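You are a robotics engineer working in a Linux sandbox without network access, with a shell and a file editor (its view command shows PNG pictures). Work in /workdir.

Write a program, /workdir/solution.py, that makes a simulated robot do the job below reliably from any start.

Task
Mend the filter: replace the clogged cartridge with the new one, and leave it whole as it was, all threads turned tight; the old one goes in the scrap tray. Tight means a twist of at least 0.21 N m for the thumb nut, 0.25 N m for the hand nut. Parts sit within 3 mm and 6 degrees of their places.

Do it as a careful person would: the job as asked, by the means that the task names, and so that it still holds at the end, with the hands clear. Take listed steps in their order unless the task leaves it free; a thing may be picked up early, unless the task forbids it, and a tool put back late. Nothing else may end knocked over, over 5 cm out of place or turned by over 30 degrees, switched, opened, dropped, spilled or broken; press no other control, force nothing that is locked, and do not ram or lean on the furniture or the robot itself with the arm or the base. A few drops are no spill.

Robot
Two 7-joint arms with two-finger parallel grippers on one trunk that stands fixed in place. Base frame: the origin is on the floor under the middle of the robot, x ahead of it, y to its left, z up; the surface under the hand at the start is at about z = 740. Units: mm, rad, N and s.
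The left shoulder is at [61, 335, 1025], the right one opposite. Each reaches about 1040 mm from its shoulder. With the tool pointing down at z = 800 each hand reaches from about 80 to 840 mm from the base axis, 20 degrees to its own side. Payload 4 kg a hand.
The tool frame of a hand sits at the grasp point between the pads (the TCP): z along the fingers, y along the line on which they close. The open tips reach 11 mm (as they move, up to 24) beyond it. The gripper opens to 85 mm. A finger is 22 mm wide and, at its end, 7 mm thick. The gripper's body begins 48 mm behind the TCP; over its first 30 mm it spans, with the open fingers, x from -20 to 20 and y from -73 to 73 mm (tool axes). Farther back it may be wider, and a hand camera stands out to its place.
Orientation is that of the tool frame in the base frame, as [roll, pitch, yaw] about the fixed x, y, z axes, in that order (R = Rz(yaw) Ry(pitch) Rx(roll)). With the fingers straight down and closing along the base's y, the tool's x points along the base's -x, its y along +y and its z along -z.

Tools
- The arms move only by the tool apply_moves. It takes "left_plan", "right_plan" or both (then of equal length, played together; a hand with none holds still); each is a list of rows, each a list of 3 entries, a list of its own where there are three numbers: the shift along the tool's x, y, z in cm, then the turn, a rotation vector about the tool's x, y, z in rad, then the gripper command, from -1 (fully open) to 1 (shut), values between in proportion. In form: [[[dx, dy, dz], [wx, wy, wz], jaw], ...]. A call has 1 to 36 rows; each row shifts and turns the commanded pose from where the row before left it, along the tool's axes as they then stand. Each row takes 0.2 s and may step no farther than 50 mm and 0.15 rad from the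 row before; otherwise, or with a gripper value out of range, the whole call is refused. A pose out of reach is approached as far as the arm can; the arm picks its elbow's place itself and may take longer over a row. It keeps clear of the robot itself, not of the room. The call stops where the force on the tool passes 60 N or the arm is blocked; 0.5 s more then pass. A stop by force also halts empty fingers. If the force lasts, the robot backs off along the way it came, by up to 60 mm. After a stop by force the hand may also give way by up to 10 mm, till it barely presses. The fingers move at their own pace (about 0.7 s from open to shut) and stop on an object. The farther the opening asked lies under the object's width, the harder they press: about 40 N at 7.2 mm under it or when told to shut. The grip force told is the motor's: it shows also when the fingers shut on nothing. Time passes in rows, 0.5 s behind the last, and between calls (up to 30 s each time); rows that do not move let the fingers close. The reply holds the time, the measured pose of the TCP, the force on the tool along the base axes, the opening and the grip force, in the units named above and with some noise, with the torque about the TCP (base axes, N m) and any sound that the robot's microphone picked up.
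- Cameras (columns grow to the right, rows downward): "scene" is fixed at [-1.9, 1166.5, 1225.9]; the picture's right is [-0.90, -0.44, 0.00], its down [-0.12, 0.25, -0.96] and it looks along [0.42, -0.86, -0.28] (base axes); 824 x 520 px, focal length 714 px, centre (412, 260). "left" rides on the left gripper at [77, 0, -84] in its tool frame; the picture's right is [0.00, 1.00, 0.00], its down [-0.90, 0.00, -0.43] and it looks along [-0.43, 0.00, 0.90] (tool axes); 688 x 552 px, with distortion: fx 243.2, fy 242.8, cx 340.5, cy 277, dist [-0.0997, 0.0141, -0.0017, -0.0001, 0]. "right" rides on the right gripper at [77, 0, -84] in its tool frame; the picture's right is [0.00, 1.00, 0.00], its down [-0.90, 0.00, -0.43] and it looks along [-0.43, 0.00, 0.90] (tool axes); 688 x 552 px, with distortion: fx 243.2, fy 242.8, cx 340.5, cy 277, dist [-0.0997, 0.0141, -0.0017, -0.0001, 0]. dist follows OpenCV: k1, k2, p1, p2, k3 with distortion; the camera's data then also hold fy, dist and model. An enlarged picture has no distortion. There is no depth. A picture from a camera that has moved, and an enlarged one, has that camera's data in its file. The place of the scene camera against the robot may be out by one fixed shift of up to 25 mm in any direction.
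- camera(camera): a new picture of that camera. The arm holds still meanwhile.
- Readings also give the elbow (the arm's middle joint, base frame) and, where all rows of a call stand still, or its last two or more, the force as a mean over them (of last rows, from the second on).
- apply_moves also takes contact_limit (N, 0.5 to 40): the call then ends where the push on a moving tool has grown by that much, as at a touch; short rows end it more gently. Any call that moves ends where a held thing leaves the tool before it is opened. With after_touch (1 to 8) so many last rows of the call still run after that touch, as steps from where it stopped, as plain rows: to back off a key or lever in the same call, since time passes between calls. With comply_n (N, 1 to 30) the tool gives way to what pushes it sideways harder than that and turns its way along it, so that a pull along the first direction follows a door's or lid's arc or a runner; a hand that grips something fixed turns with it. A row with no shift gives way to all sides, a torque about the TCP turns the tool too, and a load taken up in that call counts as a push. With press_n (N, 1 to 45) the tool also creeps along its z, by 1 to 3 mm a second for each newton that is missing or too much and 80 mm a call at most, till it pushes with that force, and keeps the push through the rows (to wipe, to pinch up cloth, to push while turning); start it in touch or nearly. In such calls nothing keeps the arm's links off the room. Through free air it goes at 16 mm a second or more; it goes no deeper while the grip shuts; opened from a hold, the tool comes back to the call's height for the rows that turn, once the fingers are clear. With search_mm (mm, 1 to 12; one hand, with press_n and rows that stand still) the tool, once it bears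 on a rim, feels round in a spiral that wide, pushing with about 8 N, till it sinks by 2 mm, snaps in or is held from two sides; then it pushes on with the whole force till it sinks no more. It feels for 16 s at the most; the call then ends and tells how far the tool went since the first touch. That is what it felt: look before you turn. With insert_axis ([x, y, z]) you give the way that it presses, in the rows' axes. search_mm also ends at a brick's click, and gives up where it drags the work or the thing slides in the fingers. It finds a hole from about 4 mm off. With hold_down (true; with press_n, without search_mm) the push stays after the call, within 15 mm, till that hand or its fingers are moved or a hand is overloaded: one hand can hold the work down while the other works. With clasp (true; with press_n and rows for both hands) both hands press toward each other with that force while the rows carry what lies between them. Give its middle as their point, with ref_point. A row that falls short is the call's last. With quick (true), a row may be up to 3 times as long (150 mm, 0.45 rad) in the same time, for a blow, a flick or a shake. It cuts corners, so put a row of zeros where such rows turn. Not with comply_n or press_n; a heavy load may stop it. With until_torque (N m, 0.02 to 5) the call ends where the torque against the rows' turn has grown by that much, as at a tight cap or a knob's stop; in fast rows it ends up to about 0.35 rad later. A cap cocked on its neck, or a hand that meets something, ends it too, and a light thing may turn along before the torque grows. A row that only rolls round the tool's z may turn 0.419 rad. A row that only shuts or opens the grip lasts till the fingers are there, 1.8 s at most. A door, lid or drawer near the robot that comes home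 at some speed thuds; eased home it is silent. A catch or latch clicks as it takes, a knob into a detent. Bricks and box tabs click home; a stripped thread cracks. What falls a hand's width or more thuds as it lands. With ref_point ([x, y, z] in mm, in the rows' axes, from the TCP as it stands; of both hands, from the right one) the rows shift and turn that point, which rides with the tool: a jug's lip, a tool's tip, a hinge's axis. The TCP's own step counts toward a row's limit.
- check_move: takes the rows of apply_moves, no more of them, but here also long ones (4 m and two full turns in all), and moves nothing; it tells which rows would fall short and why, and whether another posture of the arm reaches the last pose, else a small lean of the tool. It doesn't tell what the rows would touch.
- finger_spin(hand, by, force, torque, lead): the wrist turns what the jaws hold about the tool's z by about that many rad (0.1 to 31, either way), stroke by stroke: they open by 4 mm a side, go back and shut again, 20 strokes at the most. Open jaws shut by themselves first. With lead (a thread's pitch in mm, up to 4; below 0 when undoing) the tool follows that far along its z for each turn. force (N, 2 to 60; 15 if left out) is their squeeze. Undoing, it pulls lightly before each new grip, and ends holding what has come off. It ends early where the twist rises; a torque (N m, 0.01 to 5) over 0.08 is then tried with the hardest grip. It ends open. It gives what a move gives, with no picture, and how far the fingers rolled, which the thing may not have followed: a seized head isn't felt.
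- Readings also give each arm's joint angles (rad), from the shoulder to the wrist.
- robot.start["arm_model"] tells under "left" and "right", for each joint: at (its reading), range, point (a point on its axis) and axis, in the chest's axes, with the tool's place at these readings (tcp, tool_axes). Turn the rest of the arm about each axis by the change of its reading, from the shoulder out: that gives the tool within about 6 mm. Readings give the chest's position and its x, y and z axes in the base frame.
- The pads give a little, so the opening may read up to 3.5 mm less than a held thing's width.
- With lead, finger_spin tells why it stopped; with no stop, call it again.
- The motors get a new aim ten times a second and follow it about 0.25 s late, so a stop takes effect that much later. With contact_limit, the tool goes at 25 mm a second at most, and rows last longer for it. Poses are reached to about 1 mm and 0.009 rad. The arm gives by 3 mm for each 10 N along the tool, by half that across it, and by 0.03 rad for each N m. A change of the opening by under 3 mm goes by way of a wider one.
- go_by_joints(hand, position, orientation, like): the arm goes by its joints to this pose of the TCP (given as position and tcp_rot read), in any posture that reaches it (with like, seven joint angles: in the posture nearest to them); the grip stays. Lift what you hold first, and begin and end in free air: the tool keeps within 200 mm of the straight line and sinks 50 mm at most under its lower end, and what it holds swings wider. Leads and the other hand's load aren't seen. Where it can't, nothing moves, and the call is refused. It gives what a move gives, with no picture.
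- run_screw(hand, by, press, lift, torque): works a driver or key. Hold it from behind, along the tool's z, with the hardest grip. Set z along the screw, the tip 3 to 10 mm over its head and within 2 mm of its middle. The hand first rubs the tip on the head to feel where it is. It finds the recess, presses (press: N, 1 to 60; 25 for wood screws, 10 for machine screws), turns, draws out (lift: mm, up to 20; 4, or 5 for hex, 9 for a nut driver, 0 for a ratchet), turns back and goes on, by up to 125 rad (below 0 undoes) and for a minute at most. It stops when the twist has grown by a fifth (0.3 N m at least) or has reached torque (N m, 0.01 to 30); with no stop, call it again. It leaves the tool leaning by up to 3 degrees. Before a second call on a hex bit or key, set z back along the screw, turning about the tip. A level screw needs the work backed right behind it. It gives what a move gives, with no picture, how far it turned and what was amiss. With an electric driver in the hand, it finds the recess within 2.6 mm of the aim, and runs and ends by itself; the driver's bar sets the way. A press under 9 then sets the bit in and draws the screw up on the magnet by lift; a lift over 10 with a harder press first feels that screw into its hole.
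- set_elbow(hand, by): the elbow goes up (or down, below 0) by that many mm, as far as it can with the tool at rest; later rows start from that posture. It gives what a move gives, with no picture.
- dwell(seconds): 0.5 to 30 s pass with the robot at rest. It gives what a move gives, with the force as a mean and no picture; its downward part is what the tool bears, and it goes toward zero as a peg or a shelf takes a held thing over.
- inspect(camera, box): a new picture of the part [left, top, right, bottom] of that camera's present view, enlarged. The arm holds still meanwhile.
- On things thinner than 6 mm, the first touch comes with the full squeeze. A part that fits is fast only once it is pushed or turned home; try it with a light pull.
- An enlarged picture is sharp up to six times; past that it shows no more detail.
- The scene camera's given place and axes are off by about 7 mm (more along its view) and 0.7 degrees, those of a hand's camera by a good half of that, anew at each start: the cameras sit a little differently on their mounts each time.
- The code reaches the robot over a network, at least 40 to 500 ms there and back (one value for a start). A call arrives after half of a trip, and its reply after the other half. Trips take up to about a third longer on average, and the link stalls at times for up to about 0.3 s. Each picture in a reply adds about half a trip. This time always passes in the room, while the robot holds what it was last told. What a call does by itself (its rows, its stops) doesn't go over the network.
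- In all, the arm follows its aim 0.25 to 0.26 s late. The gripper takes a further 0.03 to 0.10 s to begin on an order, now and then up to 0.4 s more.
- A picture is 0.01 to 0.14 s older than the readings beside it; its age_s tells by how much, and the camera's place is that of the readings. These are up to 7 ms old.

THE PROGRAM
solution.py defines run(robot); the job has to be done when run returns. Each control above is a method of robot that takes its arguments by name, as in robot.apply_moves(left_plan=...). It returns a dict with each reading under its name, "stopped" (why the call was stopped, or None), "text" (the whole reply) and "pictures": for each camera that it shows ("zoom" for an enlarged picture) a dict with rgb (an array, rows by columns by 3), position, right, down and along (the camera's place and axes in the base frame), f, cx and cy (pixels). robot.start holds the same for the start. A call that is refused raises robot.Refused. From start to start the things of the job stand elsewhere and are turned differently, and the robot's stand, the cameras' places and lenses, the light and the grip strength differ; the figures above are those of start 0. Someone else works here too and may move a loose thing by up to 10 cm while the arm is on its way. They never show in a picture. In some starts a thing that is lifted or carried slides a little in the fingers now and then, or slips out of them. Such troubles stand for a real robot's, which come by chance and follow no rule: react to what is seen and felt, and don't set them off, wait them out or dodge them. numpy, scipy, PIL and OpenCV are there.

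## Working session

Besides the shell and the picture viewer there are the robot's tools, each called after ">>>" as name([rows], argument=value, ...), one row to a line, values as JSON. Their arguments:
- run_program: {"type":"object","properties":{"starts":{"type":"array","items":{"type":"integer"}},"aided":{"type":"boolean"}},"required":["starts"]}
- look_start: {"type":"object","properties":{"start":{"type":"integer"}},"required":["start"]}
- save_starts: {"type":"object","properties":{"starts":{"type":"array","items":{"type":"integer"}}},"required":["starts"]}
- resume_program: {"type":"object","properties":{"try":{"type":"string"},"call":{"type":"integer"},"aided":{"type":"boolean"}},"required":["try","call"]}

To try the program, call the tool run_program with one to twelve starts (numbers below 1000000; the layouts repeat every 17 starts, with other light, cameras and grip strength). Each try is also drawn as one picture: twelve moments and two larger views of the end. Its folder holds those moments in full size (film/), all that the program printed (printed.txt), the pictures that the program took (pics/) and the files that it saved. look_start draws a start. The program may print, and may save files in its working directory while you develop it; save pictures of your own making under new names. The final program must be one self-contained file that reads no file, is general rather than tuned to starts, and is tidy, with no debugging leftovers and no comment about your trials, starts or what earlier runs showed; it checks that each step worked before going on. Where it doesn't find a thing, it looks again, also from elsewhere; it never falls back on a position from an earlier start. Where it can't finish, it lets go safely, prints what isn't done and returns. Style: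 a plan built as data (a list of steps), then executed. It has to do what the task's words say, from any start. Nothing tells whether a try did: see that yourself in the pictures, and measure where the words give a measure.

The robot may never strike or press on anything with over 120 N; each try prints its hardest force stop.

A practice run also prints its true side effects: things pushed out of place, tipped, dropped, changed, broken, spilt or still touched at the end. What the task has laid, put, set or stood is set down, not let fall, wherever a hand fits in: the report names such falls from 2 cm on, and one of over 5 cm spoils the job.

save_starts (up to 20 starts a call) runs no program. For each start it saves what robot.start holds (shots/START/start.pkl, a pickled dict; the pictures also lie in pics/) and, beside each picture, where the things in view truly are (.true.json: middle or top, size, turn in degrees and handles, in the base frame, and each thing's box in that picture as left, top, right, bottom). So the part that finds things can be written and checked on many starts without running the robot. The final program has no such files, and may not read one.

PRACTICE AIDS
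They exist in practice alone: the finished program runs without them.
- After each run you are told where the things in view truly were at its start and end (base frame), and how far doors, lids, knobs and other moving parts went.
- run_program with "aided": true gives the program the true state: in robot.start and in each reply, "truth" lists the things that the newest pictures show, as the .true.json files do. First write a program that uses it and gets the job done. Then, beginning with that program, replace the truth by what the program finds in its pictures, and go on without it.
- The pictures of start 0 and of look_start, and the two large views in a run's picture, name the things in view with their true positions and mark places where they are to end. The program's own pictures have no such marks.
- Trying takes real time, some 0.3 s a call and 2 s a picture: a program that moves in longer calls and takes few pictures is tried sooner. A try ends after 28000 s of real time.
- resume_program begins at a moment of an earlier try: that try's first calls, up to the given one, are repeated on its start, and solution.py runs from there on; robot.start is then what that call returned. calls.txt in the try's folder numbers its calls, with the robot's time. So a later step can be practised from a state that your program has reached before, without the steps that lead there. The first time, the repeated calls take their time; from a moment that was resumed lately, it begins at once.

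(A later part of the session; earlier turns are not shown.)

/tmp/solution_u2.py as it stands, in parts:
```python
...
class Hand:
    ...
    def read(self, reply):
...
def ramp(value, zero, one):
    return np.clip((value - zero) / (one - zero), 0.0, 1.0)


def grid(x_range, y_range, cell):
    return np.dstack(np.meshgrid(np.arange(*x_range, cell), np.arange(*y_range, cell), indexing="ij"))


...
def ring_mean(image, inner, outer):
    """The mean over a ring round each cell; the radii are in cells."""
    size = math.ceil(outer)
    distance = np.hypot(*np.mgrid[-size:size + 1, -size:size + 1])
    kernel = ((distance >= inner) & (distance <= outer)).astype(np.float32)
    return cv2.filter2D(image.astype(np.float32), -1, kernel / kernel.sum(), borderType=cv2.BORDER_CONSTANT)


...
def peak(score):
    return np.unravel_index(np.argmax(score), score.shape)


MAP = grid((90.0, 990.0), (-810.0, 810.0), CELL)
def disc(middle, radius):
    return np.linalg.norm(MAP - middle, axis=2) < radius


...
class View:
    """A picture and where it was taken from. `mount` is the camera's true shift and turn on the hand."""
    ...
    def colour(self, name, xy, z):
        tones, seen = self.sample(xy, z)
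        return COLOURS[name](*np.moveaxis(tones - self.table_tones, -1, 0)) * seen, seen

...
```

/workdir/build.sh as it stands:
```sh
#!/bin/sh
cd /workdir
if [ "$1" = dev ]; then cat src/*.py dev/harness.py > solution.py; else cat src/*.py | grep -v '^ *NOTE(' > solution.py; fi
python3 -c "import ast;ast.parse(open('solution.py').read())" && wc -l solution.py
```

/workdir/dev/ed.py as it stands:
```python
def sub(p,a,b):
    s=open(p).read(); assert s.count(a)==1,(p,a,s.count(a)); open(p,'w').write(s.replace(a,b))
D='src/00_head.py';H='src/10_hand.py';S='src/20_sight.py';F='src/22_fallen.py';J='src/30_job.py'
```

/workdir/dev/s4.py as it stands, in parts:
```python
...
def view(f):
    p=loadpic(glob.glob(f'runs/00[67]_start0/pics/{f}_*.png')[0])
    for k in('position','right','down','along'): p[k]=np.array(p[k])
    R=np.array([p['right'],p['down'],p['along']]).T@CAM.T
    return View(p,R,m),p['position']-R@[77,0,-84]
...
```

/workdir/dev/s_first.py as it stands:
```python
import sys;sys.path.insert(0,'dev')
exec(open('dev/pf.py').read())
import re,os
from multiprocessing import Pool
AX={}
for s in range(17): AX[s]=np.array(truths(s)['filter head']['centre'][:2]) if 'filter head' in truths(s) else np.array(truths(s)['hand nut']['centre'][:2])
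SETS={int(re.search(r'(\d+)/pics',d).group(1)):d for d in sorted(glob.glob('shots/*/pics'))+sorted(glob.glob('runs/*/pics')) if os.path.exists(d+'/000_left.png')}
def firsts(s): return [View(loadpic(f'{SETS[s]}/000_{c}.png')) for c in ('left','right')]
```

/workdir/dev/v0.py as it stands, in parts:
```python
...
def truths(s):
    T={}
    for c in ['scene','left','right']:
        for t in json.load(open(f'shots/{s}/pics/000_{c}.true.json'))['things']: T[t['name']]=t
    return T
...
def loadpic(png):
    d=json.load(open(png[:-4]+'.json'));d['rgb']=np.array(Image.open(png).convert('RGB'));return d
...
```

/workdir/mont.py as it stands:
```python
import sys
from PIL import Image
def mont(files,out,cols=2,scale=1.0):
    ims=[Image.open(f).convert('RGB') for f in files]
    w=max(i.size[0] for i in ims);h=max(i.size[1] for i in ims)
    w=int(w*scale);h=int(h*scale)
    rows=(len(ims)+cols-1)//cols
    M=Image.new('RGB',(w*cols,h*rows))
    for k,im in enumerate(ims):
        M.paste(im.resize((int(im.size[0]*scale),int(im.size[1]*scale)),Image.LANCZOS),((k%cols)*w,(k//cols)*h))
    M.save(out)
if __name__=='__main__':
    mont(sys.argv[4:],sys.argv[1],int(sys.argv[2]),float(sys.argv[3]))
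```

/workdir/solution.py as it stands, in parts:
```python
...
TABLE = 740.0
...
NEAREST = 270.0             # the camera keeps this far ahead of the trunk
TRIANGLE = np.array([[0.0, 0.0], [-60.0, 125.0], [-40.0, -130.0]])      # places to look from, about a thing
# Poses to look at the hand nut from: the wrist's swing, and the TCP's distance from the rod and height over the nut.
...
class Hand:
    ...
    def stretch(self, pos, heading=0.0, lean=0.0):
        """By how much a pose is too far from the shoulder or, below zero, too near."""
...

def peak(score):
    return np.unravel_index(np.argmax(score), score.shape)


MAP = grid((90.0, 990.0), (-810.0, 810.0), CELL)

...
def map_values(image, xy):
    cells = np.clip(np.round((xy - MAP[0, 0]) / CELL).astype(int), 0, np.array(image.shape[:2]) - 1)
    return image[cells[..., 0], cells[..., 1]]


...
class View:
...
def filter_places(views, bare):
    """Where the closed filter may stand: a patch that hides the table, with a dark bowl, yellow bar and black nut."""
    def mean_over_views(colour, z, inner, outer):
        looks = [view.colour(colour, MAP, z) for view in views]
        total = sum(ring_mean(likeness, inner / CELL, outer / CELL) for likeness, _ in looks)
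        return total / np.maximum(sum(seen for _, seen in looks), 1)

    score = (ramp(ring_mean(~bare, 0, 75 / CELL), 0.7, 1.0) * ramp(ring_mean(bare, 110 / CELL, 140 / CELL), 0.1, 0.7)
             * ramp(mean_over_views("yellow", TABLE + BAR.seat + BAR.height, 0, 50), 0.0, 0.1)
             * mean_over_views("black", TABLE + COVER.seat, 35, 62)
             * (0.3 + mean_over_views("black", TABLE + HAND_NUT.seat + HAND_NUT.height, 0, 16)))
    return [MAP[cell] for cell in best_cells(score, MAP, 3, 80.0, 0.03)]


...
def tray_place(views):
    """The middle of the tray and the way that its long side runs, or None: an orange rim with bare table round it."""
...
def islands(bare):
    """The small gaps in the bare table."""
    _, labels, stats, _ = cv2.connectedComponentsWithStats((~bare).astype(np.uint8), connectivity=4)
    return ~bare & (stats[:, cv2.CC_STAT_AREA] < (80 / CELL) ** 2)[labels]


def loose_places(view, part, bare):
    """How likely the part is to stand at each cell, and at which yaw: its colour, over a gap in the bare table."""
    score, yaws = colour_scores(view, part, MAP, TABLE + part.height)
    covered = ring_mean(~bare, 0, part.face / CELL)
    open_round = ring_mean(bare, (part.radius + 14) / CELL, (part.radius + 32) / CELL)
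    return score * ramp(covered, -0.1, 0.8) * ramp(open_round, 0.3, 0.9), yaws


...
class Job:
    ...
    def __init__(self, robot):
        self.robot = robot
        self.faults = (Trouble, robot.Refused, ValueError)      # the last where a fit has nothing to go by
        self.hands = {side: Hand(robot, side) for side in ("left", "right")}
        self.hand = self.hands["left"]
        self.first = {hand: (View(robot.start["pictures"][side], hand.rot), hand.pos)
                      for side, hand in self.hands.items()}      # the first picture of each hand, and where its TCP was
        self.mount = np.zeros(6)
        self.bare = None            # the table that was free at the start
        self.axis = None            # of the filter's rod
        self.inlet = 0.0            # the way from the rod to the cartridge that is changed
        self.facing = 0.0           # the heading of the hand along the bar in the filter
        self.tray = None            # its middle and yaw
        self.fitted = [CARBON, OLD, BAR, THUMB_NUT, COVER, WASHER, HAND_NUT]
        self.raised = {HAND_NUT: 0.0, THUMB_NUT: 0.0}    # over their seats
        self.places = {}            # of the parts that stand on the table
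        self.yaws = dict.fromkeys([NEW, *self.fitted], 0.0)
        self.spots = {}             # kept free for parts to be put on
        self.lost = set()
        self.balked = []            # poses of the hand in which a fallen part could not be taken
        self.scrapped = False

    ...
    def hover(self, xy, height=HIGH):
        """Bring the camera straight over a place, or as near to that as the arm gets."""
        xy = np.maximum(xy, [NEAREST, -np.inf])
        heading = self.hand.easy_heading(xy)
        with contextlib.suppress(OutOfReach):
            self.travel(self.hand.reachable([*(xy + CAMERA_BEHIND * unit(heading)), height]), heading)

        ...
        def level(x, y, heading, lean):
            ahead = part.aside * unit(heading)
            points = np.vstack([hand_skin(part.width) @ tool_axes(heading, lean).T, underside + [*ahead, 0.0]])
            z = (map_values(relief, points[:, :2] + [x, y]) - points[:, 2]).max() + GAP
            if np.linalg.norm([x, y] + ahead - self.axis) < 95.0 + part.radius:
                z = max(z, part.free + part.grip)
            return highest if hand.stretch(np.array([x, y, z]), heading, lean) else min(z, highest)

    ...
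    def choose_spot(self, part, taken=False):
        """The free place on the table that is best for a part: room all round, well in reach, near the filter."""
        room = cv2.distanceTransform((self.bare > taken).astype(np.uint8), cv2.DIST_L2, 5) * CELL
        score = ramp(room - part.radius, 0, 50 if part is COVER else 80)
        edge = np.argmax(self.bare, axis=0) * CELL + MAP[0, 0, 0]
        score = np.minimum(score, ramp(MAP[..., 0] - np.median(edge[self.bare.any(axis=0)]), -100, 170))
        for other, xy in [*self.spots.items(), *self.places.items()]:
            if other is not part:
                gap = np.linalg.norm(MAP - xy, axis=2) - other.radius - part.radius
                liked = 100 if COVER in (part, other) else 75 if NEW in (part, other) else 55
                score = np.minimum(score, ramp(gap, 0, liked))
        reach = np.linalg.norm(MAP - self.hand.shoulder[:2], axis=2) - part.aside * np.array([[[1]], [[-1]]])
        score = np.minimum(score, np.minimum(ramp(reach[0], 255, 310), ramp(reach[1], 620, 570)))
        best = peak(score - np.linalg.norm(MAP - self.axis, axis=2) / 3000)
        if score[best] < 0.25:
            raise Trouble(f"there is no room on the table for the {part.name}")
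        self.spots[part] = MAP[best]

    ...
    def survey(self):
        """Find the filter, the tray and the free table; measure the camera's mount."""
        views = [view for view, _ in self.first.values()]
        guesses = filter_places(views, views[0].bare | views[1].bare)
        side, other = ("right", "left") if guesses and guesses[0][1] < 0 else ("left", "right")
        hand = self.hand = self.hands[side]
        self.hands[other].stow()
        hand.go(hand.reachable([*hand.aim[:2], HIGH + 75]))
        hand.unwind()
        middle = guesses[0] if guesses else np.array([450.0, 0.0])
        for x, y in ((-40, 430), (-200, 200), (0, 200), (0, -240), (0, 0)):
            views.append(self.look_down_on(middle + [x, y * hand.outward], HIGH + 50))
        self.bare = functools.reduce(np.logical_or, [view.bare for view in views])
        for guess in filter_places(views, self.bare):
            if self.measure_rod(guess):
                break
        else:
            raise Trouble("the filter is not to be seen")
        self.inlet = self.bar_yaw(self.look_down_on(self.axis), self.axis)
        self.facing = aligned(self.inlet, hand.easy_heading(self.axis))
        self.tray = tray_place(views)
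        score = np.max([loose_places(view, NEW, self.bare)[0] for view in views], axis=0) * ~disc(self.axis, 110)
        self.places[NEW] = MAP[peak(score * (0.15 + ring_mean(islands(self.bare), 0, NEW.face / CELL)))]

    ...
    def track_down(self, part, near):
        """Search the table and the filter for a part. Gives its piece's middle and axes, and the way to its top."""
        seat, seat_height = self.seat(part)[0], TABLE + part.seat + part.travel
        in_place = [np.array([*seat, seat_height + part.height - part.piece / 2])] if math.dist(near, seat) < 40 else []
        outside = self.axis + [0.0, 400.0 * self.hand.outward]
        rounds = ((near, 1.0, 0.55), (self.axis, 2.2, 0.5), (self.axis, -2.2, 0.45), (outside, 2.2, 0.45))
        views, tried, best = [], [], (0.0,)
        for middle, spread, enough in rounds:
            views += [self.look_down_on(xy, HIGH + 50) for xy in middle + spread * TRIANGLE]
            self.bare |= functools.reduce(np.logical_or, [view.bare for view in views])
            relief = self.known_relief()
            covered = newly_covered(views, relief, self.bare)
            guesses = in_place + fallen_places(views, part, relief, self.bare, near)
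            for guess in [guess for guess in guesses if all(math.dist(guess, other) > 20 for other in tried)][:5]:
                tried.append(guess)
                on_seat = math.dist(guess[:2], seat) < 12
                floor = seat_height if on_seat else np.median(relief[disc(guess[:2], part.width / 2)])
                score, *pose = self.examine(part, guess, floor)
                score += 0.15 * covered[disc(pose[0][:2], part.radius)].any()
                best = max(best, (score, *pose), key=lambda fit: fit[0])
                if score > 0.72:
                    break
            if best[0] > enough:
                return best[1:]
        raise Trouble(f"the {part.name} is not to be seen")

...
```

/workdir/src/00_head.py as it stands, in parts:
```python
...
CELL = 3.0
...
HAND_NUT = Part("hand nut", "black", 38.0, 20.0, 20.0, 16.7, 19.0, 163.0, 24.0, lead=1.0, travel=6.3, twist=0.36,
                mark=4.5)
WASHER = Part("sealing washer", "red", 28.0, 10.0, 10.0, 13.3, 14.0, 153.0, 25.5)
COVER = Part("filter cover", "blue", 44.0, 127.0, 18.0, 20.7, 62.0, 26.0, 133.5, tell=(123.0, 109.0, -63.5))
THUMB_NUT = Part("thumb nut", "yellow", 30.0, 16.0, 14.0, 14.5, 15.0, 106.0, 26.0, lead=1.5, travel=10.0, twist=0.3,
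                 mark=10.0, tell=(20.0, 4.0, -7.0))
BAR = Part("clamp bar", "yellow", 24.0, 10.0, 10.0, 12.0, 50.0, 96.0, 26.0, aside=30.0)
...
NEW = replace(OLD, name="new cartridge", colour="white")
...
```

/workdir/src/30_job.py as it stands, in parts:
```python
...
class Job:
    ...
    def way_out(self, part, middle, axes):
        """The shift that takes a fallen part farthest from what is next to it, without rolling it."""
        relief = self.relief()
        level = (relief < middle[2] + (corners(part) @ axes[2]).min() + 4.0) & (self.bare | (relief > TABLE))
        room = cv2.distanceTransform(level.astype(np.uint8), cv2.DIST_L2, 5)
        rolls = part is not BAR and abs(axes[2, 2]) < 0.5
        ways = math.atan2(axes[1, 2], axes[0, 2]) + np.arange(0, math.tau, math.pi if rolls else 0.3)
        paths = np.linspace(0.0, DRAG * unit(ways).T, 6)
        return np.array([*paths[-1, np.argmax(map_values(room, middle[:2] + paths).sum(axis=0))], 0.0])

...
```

```bash
cd /workdir && grep -n -i "cover" runs/030_start330/log.txt | cut -c1-240 | head -70; grep -n survey runs/030_start330/log.txt | cut -c1-600
```

```text
5:[0/0]    T filter cover [489.0, 239.0, 829.0] yaw -87.0 tilt 0
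23:[69/43] survey [488.03 238.72] 90.0 (array([384.96, -53.9 ]), 1.3854484375667064) dict_values([array([274.31, 337.16])]) [('filter cover', array([435., 444.])), ('clamp bar', array([357., 642.])), ('hand nut', array([555.,  45.])), ('thu
49:[320/149]    see filter cover [487.6 238.9] moved [-0.4 -0. ] err [-1.4 -0.1] swell -0.02 share 1.00
54:[344/168] RECOVERED sealing washer (array([440., 507., 745.]), 0) in 28
55:[357/176]    see filter cover [487.8 238.9] moved [-0.  -0.1] err [-1.2 -0.1] swell -0.02 share 1.00
56:[357/176] STEP take_off filter cover
57:[363/181] spot taken filter cover [435. 444.]
58:[374/188]    see filter cover [487.8 238.9] moved [-0. -0.] err [-1.2 -0.1] swell -0.03 share 1.00
59:[378/191]    see filter cover [487.5 238.9] moved [-0.2 -0. ] err [-1.5 -0.1] swell 0.08 share 0.99
60:[394/204] DROP filter cover row 0 of 8 foot 57 from axis 0
61:[398/206] TROUBLE the filter cover slipped out of the fingers
62:[398/206] STEP take_off filter cover
79:[462/263]    fitted filter cover [487.67 238.87 884.  ] 766.0 0.7 [486.95 239.17 884.  ] [0. 0. 1.]
82:[476/272]    fitted filter cover [489. 240. 880.] 766.0 0.68 [487.07 239.12 884.  ] [0. 0. 1.]
85:[490/281]    fitted filter cover [495. 306. 750.] 764.0 0.17 [480.95 320.05 826.  ] [-0.98 -0.2  -0.  ]
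88:[504/290]    fitted filter cover [507. 204. 825.] 766.0 0.72 [487.2  239.04 884.  ] [0. 0. 1.]
89:[504/290] TRACKED filter cover [487.2  239.04 884.  ] up [0. 0. 1.] err [-0.8   0.04  0.5 ] tilt 0 from axis 0
90:[504/290]    found filter cover [487.2  239.04 884.  ] [0. 0. 1.]
91:[504/290] RECOVERED filter cover (array([488. , 239. , 883.5]), 0) in 102
92:[510/294]    see filter cover [486.8 239. ] moved [-0.9  0.2] err [-1.2  0. ] swell -0.01 share 1.00
93:[522/301]    see filter cover [487.  239.2] moved [-0.2  0.3] err [-1.   0.2] swell -0.01 share 1.00
94:[526/304]    see filter cover [486.8 239.1] moved [-0.3  0. ] err [-1.2  0.1] swell 0.11 share 0.98
95:[536/310] carry filter cover [(192.5, 13), (62.5, 15), (20.5, 22)]
96:[549/317] lower filter cover 740.9 [-0.7 -0.2 -2.6] stopped in row 6 (left hand): the force on the tool changed by as much as w
97:[552/320]    T filter cover [280.0, 808.0, 803.0] yaw -88.0 tilt 0
98:[552/320]    see filter cover [279.5 807.9] moved [0.5 0.9] err [-0.5 -0.1] swell 0.03 share 0.99
131:[836/439] RECOVERED clamp bar (array([359., 623., 745.]), 0) in 34
153:[919/503] RECOVERED clogged cartridge (array([487., 275., 804.]), 0) in 26
182:[1042/598] RECOVERED new cartridge (array([304., 369., 778.]), 0) in 26
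230:[1358/749] STEP put_on filter cover
231:[1435/803] TROUBLE the filter cover does not stand on the table
232:[1435/803] STEP put_on filter cover
236:[1472/829]    fitted filter cover [285. 771. 780.] 740.0 0.78 [279.37 808.13 858.  ] [0. 0. 1.]
237:[1472/829] TRACKED filter cover [279.37 808.13 858.  ] up [0. 0. 1.] err [-0.63  0.13  0.5 ] tilt 0 from axis 606
238:[1472/829]    found filter cover [279.37 808.13 858.  ] [0. 0. 1.]
239:[1472/829] RECOVERED filter cover (array([280. , 808. , 857.5]), 0) in 32
241:[1557/885] TROUBLE the filter cover does not stand on the table
242:[1557/885] STEP put_on filter cover
246:[1590/911]    fitted filter cover [285. 771. 780.] 740.0 0.78 [279.53 808.18 858.  ] [0. 0. 1.]
247:[1590/911] TRACKED filter cover [279.53 808.18 858.  ] up [0. 0. 1.] err [-0.47  0.18  0.5 ] tilt 0 from axis 606
248:[1590/911]    found filter cover [279.53 808.18 858.  ] [0. 0. 1.]
249:[1590/911] RECOVERED filter cover (array([280. , 808. , 857.5]), 0) in 28
251:[1677/967] TROUBLE the filter cover does not stand on the table
252:[1677/967] STEP put_on filter cover
256:[1712/993]    fitted filter cover [285. 771. 780.] 740.0 0.79 [279.47 808.09 858.  ] [0. 0. 1.]
257:[1712/993] TRACKED filter cover [279.47 808.09 858.  ] up [0. 0. 1.] err [-0.53  0.09  0.5 ] tilt 0 from axis 606
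258:[1712/993]    found filter cover [279.47 808.09 858.  ] [0. 0. 1.]
259:[1712/993] RECOVERED filter cover (array([280. , 808. , 857.5]), 0) in 30
261:[1794/1049] TROUBLE the filter cover does not stand on the table
262:[1794/1049] STEP put_on filter cover
266:[1829/1075]    fitted filter cover [285. 771. 780.] 740.0 0.75 [279.32 807.95 858.  ] [0. 0. 1.]
267:[1829/1075] TRACKED filter cover [279.32 807.95 858.  ] up [0. 0. 1.] err [-0.68 -0.05  0.5 ] tilt 0 from axis 606
268:[1829/1075]    found filter cover [279.32 807.95 858.  ] [0. 0. 1.]
269:[1829/1075] RECOVERED filter cover (array([280. , 808. , 857.5]), 0) in 30
271:[1914/1131] TROUBLE the filter cover does not stand on the table
272:[1914/1131] STEP put_on filter cover
276:[1948/1157]    fitted filter cover [285. 771. 780.] 740.0 0.79 [279.44 808.23 858.  ] [0. 0. 1.]
277:[1948/1157] TRACKED filter cover [279.44 808.23 858.  ] up [0. 0. 1.] err [-0.56  0.23  0.5 ] tilt 0 from axis 606
278:[1948/1157]    found filter cover [279.44 808.23 858.  ] [0. 0. 1.]
279:[1948/1157] RECOVERED filter cover (array([280. , 808. , 857.5]), 0) in 28
281:[2027/1213] TROUBLE the filter cover does not stand on the table
282:[2027/1213] FAILED put_on filter cover (array([280. , 808. , 857.5]), 0)
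304:[2135/1286] RECOVERED sealing washer (array([442., 425., 745.]), 0) in 26
329:[2275/1385] RECOVERED sealing washer (array([442., 427., 745.]), 0) in 95
349:[2370/1456] RECOVERED sealing washer (array([442., 427., 745.]), 0) in 29
371:[2464/1521] RECOVERED sealing washer (array([444., 425., 745.]), 0) in 26
400:[2614/1635] RECOVERED sealing washer (array([441., 426., 745.]), 0) in 89
12:[0/0] STEP survey None
23:[69/43] survey [488.03 238.72] 90.0 (array([384.96, -53.9 ]), 1.3854484375667064) dict_values([array([274.31, 337.16])]) [('filter cover', array([435., 444.])), ('clamp bar', array([357., 642.])), ('hand nut', array([555.,  45.])), ('thumb nut', array([330., 117.])), ('sealing washer', array([393., 756.]))]
```

```bash
cd /workdir && cat > /tmp/t2.py <<'EOF'
exec(open('dev/s_first.py').read())
def wide(s):
    d=SETS[s]
    fs=[f for f in sorted(glob.glob(d+'/*_left.png')) if not f.endswith('000_left.png')][:5]
    return [View(loadpic(f),rows=290) for f in fs]
def feats(views,bare):
    def m(colour,z,inner,outer,views=views):
        looks=[v.colour(colour,MAP,z) for v in views]
        return sum(ring_mean(l,inner/CELL,outer/CELL) for l,_ in looks)/np.maximum(sum(x for _,x in looks),1)
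    return dict(cov=ring_mean(~bare,0,75/CELL),ring=ring_mean(bare,110/CELL,140/CELL),yel=m('yellow',846,0,50),bowl=m('black',766,35,62),nut=m('black',923,0,16),blue=m('blue',888,0,28))
def judge(s,F):
    score=ramp(F['cov'],.7,1)*ramp(F['ring'],.3,.8)*ramp(F['yel'],0,.1)*F['bowl']*(.3+F['nut'])*ramp(F['blue'],-.01,.15)
    near=disc(AX[s%17],40);t=peak(score*near);f=peak(score*~disc(AX[s%17],110))
    return s,score[t],score[f],MAP[f],[v[t] for v in F.values()],[v[f] for v in F.values()],np.linalg.norm(MAP[t]-AX[s%17])
def one(s):
    views=firsts(s)
    a=judge(s,feats(views,views[0].bare|views[1].bare))
    b=None
    if 'runs/' in SETS[s] and int(SETS[s][5:8])>=16 and s!=321:
        w=wide(s)
        if len(w)==5:
            views+=w
            b=judge(s,feats(views,functools.reduce(np.logical_or,[v.bare for v in views])))
    return a,b
with Pool(2) as p: RR=p.map(one,sorted(SETS))
for R in ([r[0] for r in RR],[r[1] for r in RR if r[1]]):
    print(len(R),'min true %.2f max false %.2f'%(min(r[1] for r in R),max(r[2] for r in R)),'max err %.1f'%max(r[6] for r in R))
    for r in sorted(R,key=lambda r:r[1]/max(r[2],1e-3))[:6]: print(r[0],'true %.2f false %.2f'%r[1:3],r[3],np.array(r[4]).round(2),np.array(r[5]).round(2))
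    print('true blue',np.percentile([r[4][5] for r in R],[0,5,50]),'false blue',np.percentile([r[5][5] for r in R],[50,95,100]))
    print('true ring',np.percentile([r[4][1] for r in R],[0,5,50]))
EOF
time python3 /tmp/t2.py
```

```text
73 min true 0.41 max false 0.03 max err 20.6
321 true 0.84 false 0.03 [ 732. -489.] [1.   0.98 0.14 0.71 0.88 0.28] [0.96 0.44 0.26 0.99 1.46 0.  ]
8 true 0.84 false 0.02 [771.  63.] [1.   0.89 0.24 0.75 0.82 0.35] [ 0.91  0.58  0.09  0.7   1.   -0.  ]
325 true 0.91 false 0.02 [729. -30.] [1.   0.72 0.27 0.89 0.93 0.44] [ 0.91  0.7   0.06  0.8   0.87 -0.  ]
206 true 0.80 false 0.02 [723.  27.] [1.   0.71 0.3  0.81 0.92 0.44] [0.91 0.61 0.06 0.76 1.   0.  ]
310 true 0.74 false 0.01 [ 867. -462.] [1.   0.91 0.18 0.62 0.89 0.33] [0.94 0.38 0.12 1.   1.   0.  ]
327 true 0.65 false 0.01 [714. 123.] [1.   0.88 0.12 0.66 0.69 0.29] [ 0.98  0.54  0.07  0.49  1.   -0.  ]
true blue [0.19 0.28 0.39] false blue [0.   0.01 0.13]
true ring [0.65 0.76 0.88]
35 min true 0.62 max false 0.01 max err 10.3
310 true 0.67 false 0.01 [ 867. -462.] [1.   0.93 0.16 0.6  0.81 0.28] [0.94 0.38 0.12 1.   1.   0.  ]
320 true 0.62 false 0.01 [ 882. -468.] [1.   0.96 0.11 0.65 0.67 0.24] [0.87 0.38 0.15 1.   1.4  0.  ]
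301 true 0.85 false 0.01 [ 912. -252.] [1.   0.92 0.15 0.67 0.97 0.32] [0.89 0.38 0.04 0.72 1.   0.05]
200 true 0.92 false 0.01 [ 600. -657.] [1.   0.95 0.19 0.78 0.88 0.29] [ 0.89  0.37  0.27  1.5   1.   -0.  ]
303 true 0.80 false 0.01 [ 915. -303.] [1.   0.94 0.12 0.71 0.83 0.3 ] [0.89 0.35 0.02 0.84 0.95 0.13]
300 true 0.75 false 0.01 [ 912. -438.] [1.   0.93 0.18 0.63 0.88 0.26] [0.87 0.37 0.13 0.92 1.34 0.  ]
true blue [0.24 0.26 0.33] false blue [0.   0.04 0.13]
true ring [0.88 0.89 0.93]
real	0m31.973s
user	0m51.781s
sys	0m2.589s
```

```bash
cd /workdir && cat > /tmp/t3.py <<'EOF'
exec(open('dev/s_first.py').read())
import types,sys
def wide(s):
    d=SETS[s]
    fs=[f for f in sorted(glob.glob(d+'/*_left.png')) if not f.endswith('000_left.png')][:5]
    return [View(loadpic(f),rows=290) for f in fs]
mode=sys.argv[1]
if mode=='ext': MAP=grid((90.0, 990.0), (-810.0, 960.0), CELL)
def choose(self, part, pad):
    free=(self.bare).astype(np.uint8)
    room = cv2.distanceTransform(np.pad(free,1), cv2.DIST_L2, 5)[1:-1,1:-1] * CELL if pad else cv2.distanceTransform(free, cv2.DIST_L2, 5) * CELL
    score = ramp(room - part.radius, 0, 50 if part is COVER else 80)
    edge = np.argmax(self.bare, axis=0) * CELL + MAP[0, 0, 0]
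    score = np.minimum(score, ramp(MAP[..., 0] - np.median(edge[self.bare.any(axis=0)]), -100, 170))
    for other, xy in [*self.spots.items(), *self.places.items()]:
        if other is not part:
            gap = np.linalg.norm(MAP - xy, axis=2) - other.radius - part.radius
            liked = 100 if COVER in (part, other) else 75 if NEW in (part, other) else 55
            score = np.minimum(score, ramp(gap, 0, liked))
    reach = np.linalg.norm(MAP - np.array([61,335.]), axis=2) - part.aside * np.array([[[1]], [[-1]]])
    score = np.minimum(score, np.minimum(ramp(reach[0], 255, 310), ramp(reach[1], 620, 570)))
    best = peak(score - np.linalg.norm(MAP - self.axis, axis=2) / 3000)
    self.spots[part] = MAP[best]
    return score[best]
def one(s):
    views=firsts(s)+wide(s)
    bare=functools.reduce(np.logical_or,[v.bare for v in views])
    new=np.array(truths(s%17)['new cartridge']['centre'][:2]) if 'new cartridge' in truths(s%17) else None
    bare=bare|disc(new,45.)
    out=[]
    for pad in (0,1):
        j=types.SimpleNamespace(bare=bare,spots={},places={NEW:new},axis=AX[s%17])
        sc=[choose(j,p,pad) for p in (COVER, BAR, HAND_NUT, THUMB_NUT, WASHER)]
        out.append(' '.join('%d,%d:%.2f'%(*xy,v) for xy,v in zip(j.spots.values(),sc)))
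    ys=MAP[bare][:,1]
    return s,out,ys.max()
S=[s for s in sorted(SETS) if 'runs/' in SETS[s] and int(SETS[s][5:8])>=16 and s!=321 and len(glob.glob(SETS[s]+'/*_left.png'))>6]
with Pool(2) as p: R=p.map(one,S)
for s,out,ym in sorted(R,key=lambda r:r[0]%17):
    print(s%17,s,int(ym),out[0], '' if out[0]==out[1] else '\n      pad -> '+out[1])
EOF
python3 /tmp/t3.py same; echo; python3 /tmp/t3.py ext
```

```text
0 204 786 576,528:1.00 405,654:1.00 558,348:1.00 402,507:0.98 366,3:0.85 
0 306 795 576,528:1.00 405,654:0.99 552,351:0.98 402,507:0.98 366,6:0.85 
0 323 789 576,525:1.00 399,642:1.00 555,345:1.00 399,507:1.00 369,0:0.89 
1 205 807 366,570:1.00 363,783:0.99 522,663:1.00 363,399:0.94 558,51:0.90 
      pad -> 366,570:1.00 291,48:0.65 522,663:1.00 363,399:0.94 558,51:0.90
1 307 807 357,564:1.00 369,777:1.00 519,645:1.00 525,510:0.98 363,396:0.92 
      pad -> 357,564:1.00 288,39:0.68 519,645:1.00 525,510:0.98 363,396:0.92
1 324 807 354,561:1.00 375,774:1.00 516,642:1.00 561,54:0.93 519,510:0.95 
      pad -> 354,561:1.00 285,48:0.69 516,642:1.00 561,54:0.93 519,510:0.95
2 206 780 558,408:1.00 507,615:1.00 525,234:0.96 612,249:0.91 465,-75:0.85 
2 308 783 561,405:1.00 513,612:1.00 522,231:0.95 615,249:0.88 465,-66:0.86 
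2 325 783 564,402:1.00 510,609:1.00 519,228:0.95 621,249:0.86 465,-78:0.85 
3 207 789 372,399:1.00 456,594:1.00 570,108:1.00 453,-6:1.00 531,27:1.00 
3 309 789 393,405:1.00 462,606:1.00 570,90:1.00 471,-12:1.00 363,672:1.00 
3 326 783 390,405:1.00 450,609:1.00 570,111:1.00 534,27:1.00 456,-15:1.00 
4 208 807 441,387:1.00 360,585:1.00 528,48:1.00 480,561:1.00 561,588:1.00 
4 310 807 447,375:1.00 354,567:1.00 516,36:1.00 480,549:1.00 555,588:1.00 
4 327 807 429,390:1.00 357,591:1.00 510,27:1.00 486,558:1.00 567,588:1.00 
5 209 786 618,456:1.00 507,639:1.00 477,-60:0.89 474,372:0.88 462,231:0.84 
5 311 777 618,456:1.00 504,636:1.00 474,-63:0.89 636,291:0.87 474,372:0.89 
5 328 786 618,456:1.00 507,639:1.00 474,-63:0.88 474,372:0.88 462,231:0.84 
6 210 807 513,318:1.00 390,492:1.00 516,501:1.00 471,582:1.00 366,609:1.00 
6 329 807 501,333:1.00 363,495:1.00 486,516:1.00 435,591:1.00 528,594:1.00 
7 211 807 423,444:1.00 375,651:1.00 555,45:0.91 330,132:0.89 396,771:1.00 
      pad -> 423,444:1.00 375,651:1.00 555,45:0.91 330,132:0.89 333,207:0.83
7 330 807 435,444:1.00 357,642:1.00 555,42:0.91 330,117:0.91 393,756:1.00 
      pad -> 435,444:1.00 357,642:1.00 555,42:0.91 330,117:0.91 327,192:0.83
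8 331 741 414,-69:1.00 537,468:1.00 396,261:0.97 405,420:1.00 582,345:0.98 
11 300 744 366,477:1.00 528,609:0.97 561,189:1.00 540,276:1.00 534,360:1.00 
12 301 780 483,450:1.00 366,627:1.00 507,216:1.00 486,627:1.00 576,78:0.88 
13 200 774 609,381:1.00 450,522:1.00 606,201:0.96 435,372:0.95 567,552:1.00 
13 302 792 615,372:1.00 450,507:1.00 615,198:0.93 441,378:0.97 564,543:1.00 
14 201 789 369,291:1.00 363,504:1.00 477,555:1.00 411,615:1.00 555,597:1.00 
14 303 789 369,291:1.00 357,504:1.00 471,555:1.00 405,615:1.00 510,-24:0.88 
14 320 777 369,291:1.00 357,504:1.00 474,546:1.00 411,612:1.00 504,-33:0.88 
15 202 735 411,372:1.00 489,570:1.00 363,213:0.85 396,645:0.97 354,-165:0.81 
15 304 735 411,372:1.00 495,567:1.00 360,213:0.84 399,639:0.98 381,537:0.91 
16 203 807 462,579:1.00 354,762:1.00 621,231:0.99 444,336:0.90 606,150:0.88 
      pad -> 462,579:1.00 303,693:0.83 621,231:0.99 444,336:0.90 606,150:0.88
16 305 807 456,582:1.00 354,768:1.00 621,231:1.00 606,150:0.88 441,336:0.89 
      pad -> 456,582:1.00 303,696:0.79 621,231:1.00 606,150:0.88 441,336:0.89
16 322 807 456,582:1.00 357,771:1.00 621,231:1.00 444,339:0.89 606,150:0.89 
      pad -> 456,582:1.00 300,693:0.79 621,231:1.00 444,339:0.89 606,150:0.89

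0 204 786 576,525:1.00 405,651:1.00 558,345:0.98 399,504:0.98 366,3:0.85 
0 306 795 579,525:1.00 408,651:1.00 552,348:0.98 402,507:0.98 366,6:0.85 
0 323 789 576,525:1.00 399,642:1.00 552,345:1.00 399,507:1.00 369,0:0.89 
1 205 933 366,570:1.00 363,783:0.99 522,663:1.00 363,399:0.94 558,51:0.90 
1 307 936 357,564:1.00 369,777:1.00 519,645:1.00 525,510:0.98 363,396:0.92 
1 324 936 354,561:1.00 375,774:1.00 516,642:1.00 561,54:0.93 519,510:0.95 
2 206 783 561,405:1.00 513,612:1.00 522,231:0.95 615,249:0.88 465,-69:0.85 
2 308 783 564,402:1.00 504,606:1.00 522,231:0.95 621,249:0.86 465,-66:0.86 
2 325 783 564,402:1.00 510,609:1.00 519,228:0.95 621,249:0.86 465,-78:0.85 
3 207 789 372,399:1.00 456,594:1.00 570,111:1.00 441,-6:1.00 525,33:1.00 
3 309 789 387,402:1.00 456,603:1.00 570,108:1.00 468,-12:1.00 540,27:0.96 
3 326 783 375,402:1.00 453,600:1.00 570,117:1.00 540,33:1.00 456,-15:1.00 
4 208 834 441,384:1.00 360,582:1.00 525,45:1.00 480,558:1.00 561,585:1.00 
4 310 837 447,375:1.00 354,567:1.00 516,36:1.00 480,549:1.00 558,585:1.00 
4 327 828 432,387:1.00 357,588:1.00 510,27:1.00 480,558:1.00 561,585:1.00 
5 209 786 618,456:1.00 507,639:1.00 477,-60:0.89 636,291:0.87 474,369:0.88 
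5 311 777 618,456:1.00 504,636:1.00 474,-63:0.89 636,291:0.87 474,372:0.89 
5 328 786 618,456:1.00 507,639:1.00 474,-60:0.88 474,372:0.88 462,231:0.84 
6 210 882 513,318:1.00 372,477:1.00 495,501:1.00 441,576:1.00 537,579:1.00 
6 329 876 501,333:1.00 363,495:1.00 486,516:1.00 435,591:1.00 528,594:1.00 
7 211 933 423,444:1.00 375,651:1.00 555,45:0.91 330,132:0.89 396,771:1.00 
7 330 945 435,444:1.00 357,642:1.00 555,45:0.93 330,117:0.91 393,756:1.00 
8 331 741 414,-69:1.00 537,468:1.00 396,258:0.97 582,330:0.98 405,420:1.00 
11 300 744 366,477:1.00 528,609:0.97 564,183:1.00 540,270:1.00 537,354:1.00 
12 301 780 483,450:1.00 366,627:1.00 507,216:1.00 486,627:1.00 576,78:0.88 
13 200 774 609,381:1.00 450,522:1.00 606,201:0.96 435,372:0.95 567,552:1.00 
13 302 792 615,372:1.00 450,507:1.00 615,198:0.93 441,378:0.97 564,543:1.00 
14 201 789 369,291:1.00 363,504:1.00 477,555:1.00 411,615:1.00 555,597:1.00 
14 303 789 369,291:1.00 357,504:1.00 471,555:1.00 405,615:1.00 510,-24:0.88 
14 320 777 369,291:1.00 357,504:1.00 474,546:1.00 411,612:1.00 504,-30:0.89 
15 202 735 411,372:1.00 489,570:1.00 363,213:0.85 396,645:0.97 354,-165:0.81 
15 304 735 411,372:1.00 495,567:1.00 363,213:0.85 399,639:0.98 381,537:0.91 
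16 203 891 462,579:1.00 351,759:0.99 621,234:1.00 444,336:0.91 606,153:0.89 
16 305 888 456,582:1.00 339,753:0.95 618,219:1.00 435,333:0.88 603,138:0.87 
16 322 888 456,582:1.00 348,762:0.97 621,231:1.00 444,339:0.89 606,150:0.89 
```

```bash
cd /workdir && cp -r src /tmp/src_pre_u3 && cat > /tmp/e.py <<'EOF'
exec(open('dev/ed.py').read())
sub(S,'MAP = grid((90.0, 990.0), (-810.0, 810.0), CELL)','MAP = grid((90.0, 990.0), (-990.0, 990.0), CELL)')
sub(S,'''    """Where the closed filter may stand: a patch that hides the table, with a dark bowl, yellow bar and black nut."""
''','''    """Where the closed filter may stand: a patch that hides the table, with its parts' colours at their heights."""
''')
sub(S,'ramp(ring_mean(bare, 110 / CELL, 140 / CELL), 0.1, 0.7)\n','ramp(ring_mean(bare, 110 / CELL, 140 / CELL), 0.3, 0.8)\n')
sub(S,'''             * mean_over_views("black", TABLE + COVER.seat, 35, 62)
''','''             * ramp(mean_over_views("blue", TABLE + COVER.seat + COVER.height, 0, 28), -0.01, 0.15)
             * mean_over_views("black", TABLE + COVER.seat, 35, 62)
''')
sub(D,'''TRIANGLE =''','''INSIDE = 100.0              # and this far inside the table's other edges, where walls may stand
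TRIANGLE =''')
sub(J,'''        self.bare = None            # the table that was free at the start
''','''        self.bare = np.any([view.bare for view, _ in self.first.values()], axis=0)     # where the table was seen free
''')
sub(J,'''        """Bring the camera straight over a place, or as near to that as the arm gets."""
        xy = np.maximum(xy, [NEAREST, -np.inf])
''','''        """Bring the camera straight over a place, or as near to that as the arm gets within the table."""
        table = MAP[self.bare]
        xy = np.clip(xy, [NEAREST, table[:, 1].min() + INSIDE], table.max(axis=0) - INSIDE)
''')
sub(J,'''        guesses = filter_places(views, views[0].bare | views[1].bare)
        side, other = ("right", "left") if guesses and guesses[0][1] < 0 else ("left", "right")
''','''        table = MAP[self.bare].mean(axis=0)
        middle = [*filter_places(views, self.bare), table][0]
        side, other = ("left", "right") if 2 * middle[1] + table[1] > 0 else ("right", "left")
''')
sub(J,'''        middle = guesses[0] if guesses else np.array([450.0, 0.0])
''','')
sub(J,'''        self.bare = functools.reduce(np.logical_or, [view.bare for view in views])
        for guess in''','''            self.bare |= views[-1].bare
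        for guess in''')
sub(J,'''            self.bare |= functools.reduce(np.logical_or, [view.bare for view in views])
''','''            self.bare |= np.any([view.bare for view in views], axis=0)
''')
sub(J,'''        room = cv2.distanceTransform((self.bare > taken).astype(np.uint8), cv2.DIST_L2, 5) * CELL
        score = ramp(room - part.radius, 0, 50 if part is COVER else 80)
''','''        score = ramp(room_in(self.bare > taken) - part.radius, 0, 50 if part is COVER else 80)
''')
sub(J,'''        room = cv2.distanceTransform(level.astype(np.uint8), cv2.DIST_L2, 5)
        rolls =''','''        rolls =''')
sub(J,'np.argmax(map_values(room, middle[:2] + paths)','np.argmax(map_values(room_in(level), middle[:2] + paths)')
sub(S,'''def peak(score):''','''def room_in(free):
    """How far each cell of the map lies inside a free stretch."""
    return CELL * cv2.distanceTransform(np.pad(free.astype(np.uint8), 1), cv2.DIST_L2, 5)[1:-1, 1:-1]


def peak(score):''')
EOF
python3 /tmp/e.py && ./build.sh && python3 dev/lint.py; awk 'length>120' solution.py
grep -n "810\|MAP" dev/harness.py | head
cat > /tmp/t4.py <<'EOF'
exec(open('dev/s_first.py').read())
def wide(s):
    d=SETS[s]
    fs=[f for f in sorted(glob.glob(d+'/*_left.png')) if not f.endswith('000_left.png')][:5]
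    return [View(loadpic(f),rows=290) for f in fs]
def one(s):
    views=firsts(s);bare=np.any([v.bare for v in views],axis=0)
    T=truths(s%17)
    g=filter_places(views,bare);table=MAP[bare].mean(axis=0)
    o=dict(s=s,n=len(g),e=np.linalg.norm(g[0]-AX[s%17]),side=2*g[0][1]+table[1],ty=table[1],lo=MAP[bare].min(axis=0),hi=MAP[bare].max(axis=0),fy=g[0][1])
    if 'runs/' in SETS[s] and int(SETS[s][5:8])>=16 and s!=321 and len(glob.glob(SETS[s]+'/*_left.png'))>6:
        views+=wide(s);bare=np.any([v.bare for v in views],axis=0)
        g=filter_places(views,bare);o['e2']=np.linalg.norm(g[0]-AX[s%17])
        t=tray_place(views);tn=[k for k in T if 'tray' in k]
        o['tray']=None if t is None else (np.linalg.norm(t[0]-T[tn[0]]['centre'][:2]) if tn else -1)
        score = np.max([loose_places(view, NEW, bare)[0] for view in views], axis=0) * ~disc(AX[s%17], 110)
        p=MAP[peak(score * (0.15 + ring_mean(islands(bare), 0, NEW.face / CELL)))]
        o['new']=np.linalg.norm(p-T['new cartridge']['centre'][:2])
    return o
with Pool(2) as p: R=p.map(one,sorted(SETS))
print(len(R),'max e',max(r['e'] for r in R),'min side',min(r['side'] for r in R),'table y',min(r['ty'] for r in R),max(r['ty'] for r in R))
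print('lo',np.max([r['lo'] for r in R],axis=0),np.min([r['lo'] for r in R],axis=0),'hi',np.min([r['hi'] for r in R],axis=0),np.max([r['hi'] for r in R],axis=0))
print('clamped by',sorted(int(r['fy']+430-(r['hi'][1]-100)) for r in R)[-8:])
W=[r for r in R if 'e2' in r]
print(len(W),'e2',max(r['e2'] for r in W));print('tray',[None if r['tray'] is None else int(r['tray']) for r in W]);print('new',[int(r['new']) for r in W])
EOF
time python3 /tmp/t4.py
```

```text
1699 solution.py
unused top ['run']
unread attrs set()
73 max e 20.591260281974 min side 9.539432438030794 table y -38.46056756196921 224.63020445327373
lo [ 336. -444.] [ 171. -666.] hi [858. 729.] [987. 948.]
clamped by [-82, -79, -76, -76, -76, -73, -64, -61]
35 e2 10.295630140987
tray [2, 2, 2, 9, 1, 3, 3, 5, 5, 5, 4, 0, 4, 7, 5, 4, 10, 3, 2, 6, 8, 6, 4, 6, 4, 7, 9, 9, 4, 1, 5, 3, 4, 1, 4]
new [1, 7, 3, 3, 2, 5, 1, 6, 4, 6, 2, 8, 6, 4, 2, 2, 2, 3, 3, 5, 6, 1, 7, 2, 5, 3, 6, 7, 2, 4, 5, 5, 4, 2, 5]
real	0m40.738s
user	1m8.920s
sys	0m4.799s
```

```bash
cd /workdir && cat > /tmp/e.py <<'EOF'
exec(open('dev/ed.py').read())
sub(J,'''        table = MAP[self.bare].mean(axis=0)
        middle = [*filter_places(views, self.bare), table][0]
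        side, other = ("left", "right") if 2 * middle[1] + table[1] > 0 else ("right", "left")
''','''        middle = [*filter_places(views, self.bare), MAP[self.bare].mean(axis=0)][0]
        side, other = ("left", "right") if middle[1] > -ACROSS else ("right", "left")
''')
sub(D,'''TRIANGLE =''','''ACROSS = 60.0               # the left arm does the job unless the filter stands farther to the right than this
TRIANGLE =''')
EOF
python3 /tmp/e.py && ./build.sh && python3 dev/lint.py; awk 'length>120' solution.py; grep -n "def survey" -A 26 solution.py; grep -n "def hover" -A 9 solution.py; grep -c NOTE solution.py; cp solution.py /tmp/solution_u3.py; rm -rf /tmp/src_u3; cp -r src /tmp/src_u3; cat /tmp/chk.py
```

```text
1699 solution.py
unused top ['run']
unread attrs set()
1236:    def survey(self):
1237-        """Find the filter, the tray and the free table; measure the camera's mount."""
1238-        views = [view for view, _ in self.first.values()]
1239-        middle = [*filter_places(views, self.bare), MAP[self.bare].mean(axis=0)][0]
1240-        side, other = ("left", "right") if middle[1] > -ACROSS else ("right", "left")
1241-        hand = self.hand = self.hands[side]
1242-        self.hands[other].stow()
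1243-        hand.go(hand.reachable([*hand.aim[:2], HIGH + 75]))
1244-        hand.unwind()
1245-        for x, y in ((-40, 430), (-200, 200), (0, 200), (0, -240), (0, 0)):
1246-            views.append(self.look_down_on(middle + [x, y * hand.outward], HIGH + 50))
1247-            self.bare |= views[-1].bare
1248-        for guess in filter_places(views, self.bare):
1249-            if self.measure_rod(guess):
1250-                break
1251-        else:
1252-            raise Trouble("the filter is not to be seen")
1253-        self.inlet = self.bar_yaw(self.look_down_on(self.axis), self.axis)
1254-        self.facing = aligned(self.inlet, hand.easy_heading(self.axis))
1255-        self.tray = tray_place(views)
1256-        score = np.max([loose_places(view, NEW, self.bare)[0] for view in views], axis=0) * ~disc(self.axis, 110)
1257-        self.places[NEW] = MAP[peak(score * (0.15 + ring_mean(islands(self.bare), 0, NEW.face / CELL)))]
1258-
1259-    def lay_out(self):
1260-        """Make sure of the new cartridge, and choose where the other parts are to stand meanwhile."""
1261-        self.bare |= disc(self.find(NEW)[0].xy, 45.0)
1262-        for part in (COVER, BAR, HAND_NUT, THUMB_NUT, WASHER):
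835:    def hover(self, xy, height=HIGH):
836-        """Bring the camera straight over a place, or as near to that as the arm gets within the table."""
837-        table = MAP[self.bare]
838-        xy = np.clip(xy, [NEAREST, table[:, 1].min() + INSIDE], table.max(axis=0) - INSIDE)
839-        heading = self.hand.easy_heading(xy)
840-        with contextlib.suppress(OutOfReach):
841-            self.travel(self.hand.reachable([*(xy + CAMERA_BEHIND * unit(heading)), height]), heading)
842-
843-    def look_down_on(self, xy, height=HIGH):
844-        self.hover(xy, height)
0
import sys,glob,os
sys.path.insert(0,'/workdir')
from mont import mont
fs=[]
for s in sys.argv[1:]:
    d=f'/workdir/runs/{s}'
    calls=[l.split() for l in open(d+'/calls.txt') if l[0].isdigit()]
    shots=[c for c in calls if c[3] in('camera','inspect')]
    pics=[p for p in sorted(glob.glob(d+'/pics/*.png'),key=lambda p:int(os.path.basename(p).split('_')[0])) if not os.path.basename(p).startswith('000')]
    print(s,len(shots),len(pics))
    spins=[int(c[0]) for c in calls if c[3]=='finger_spin']
    idx=lambda n:next(i for i,c in enumerate(shots) if int(c[0])>n)
    a=idx(spins[0]);b=idx(spins[-1])
    off=len(pics)-len(shots)
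    for i in (a,b-5,b,len(shots)-2): fs.append(pics[i+off])
mont(fs,'/tmp/m.png',4,0.5)
```

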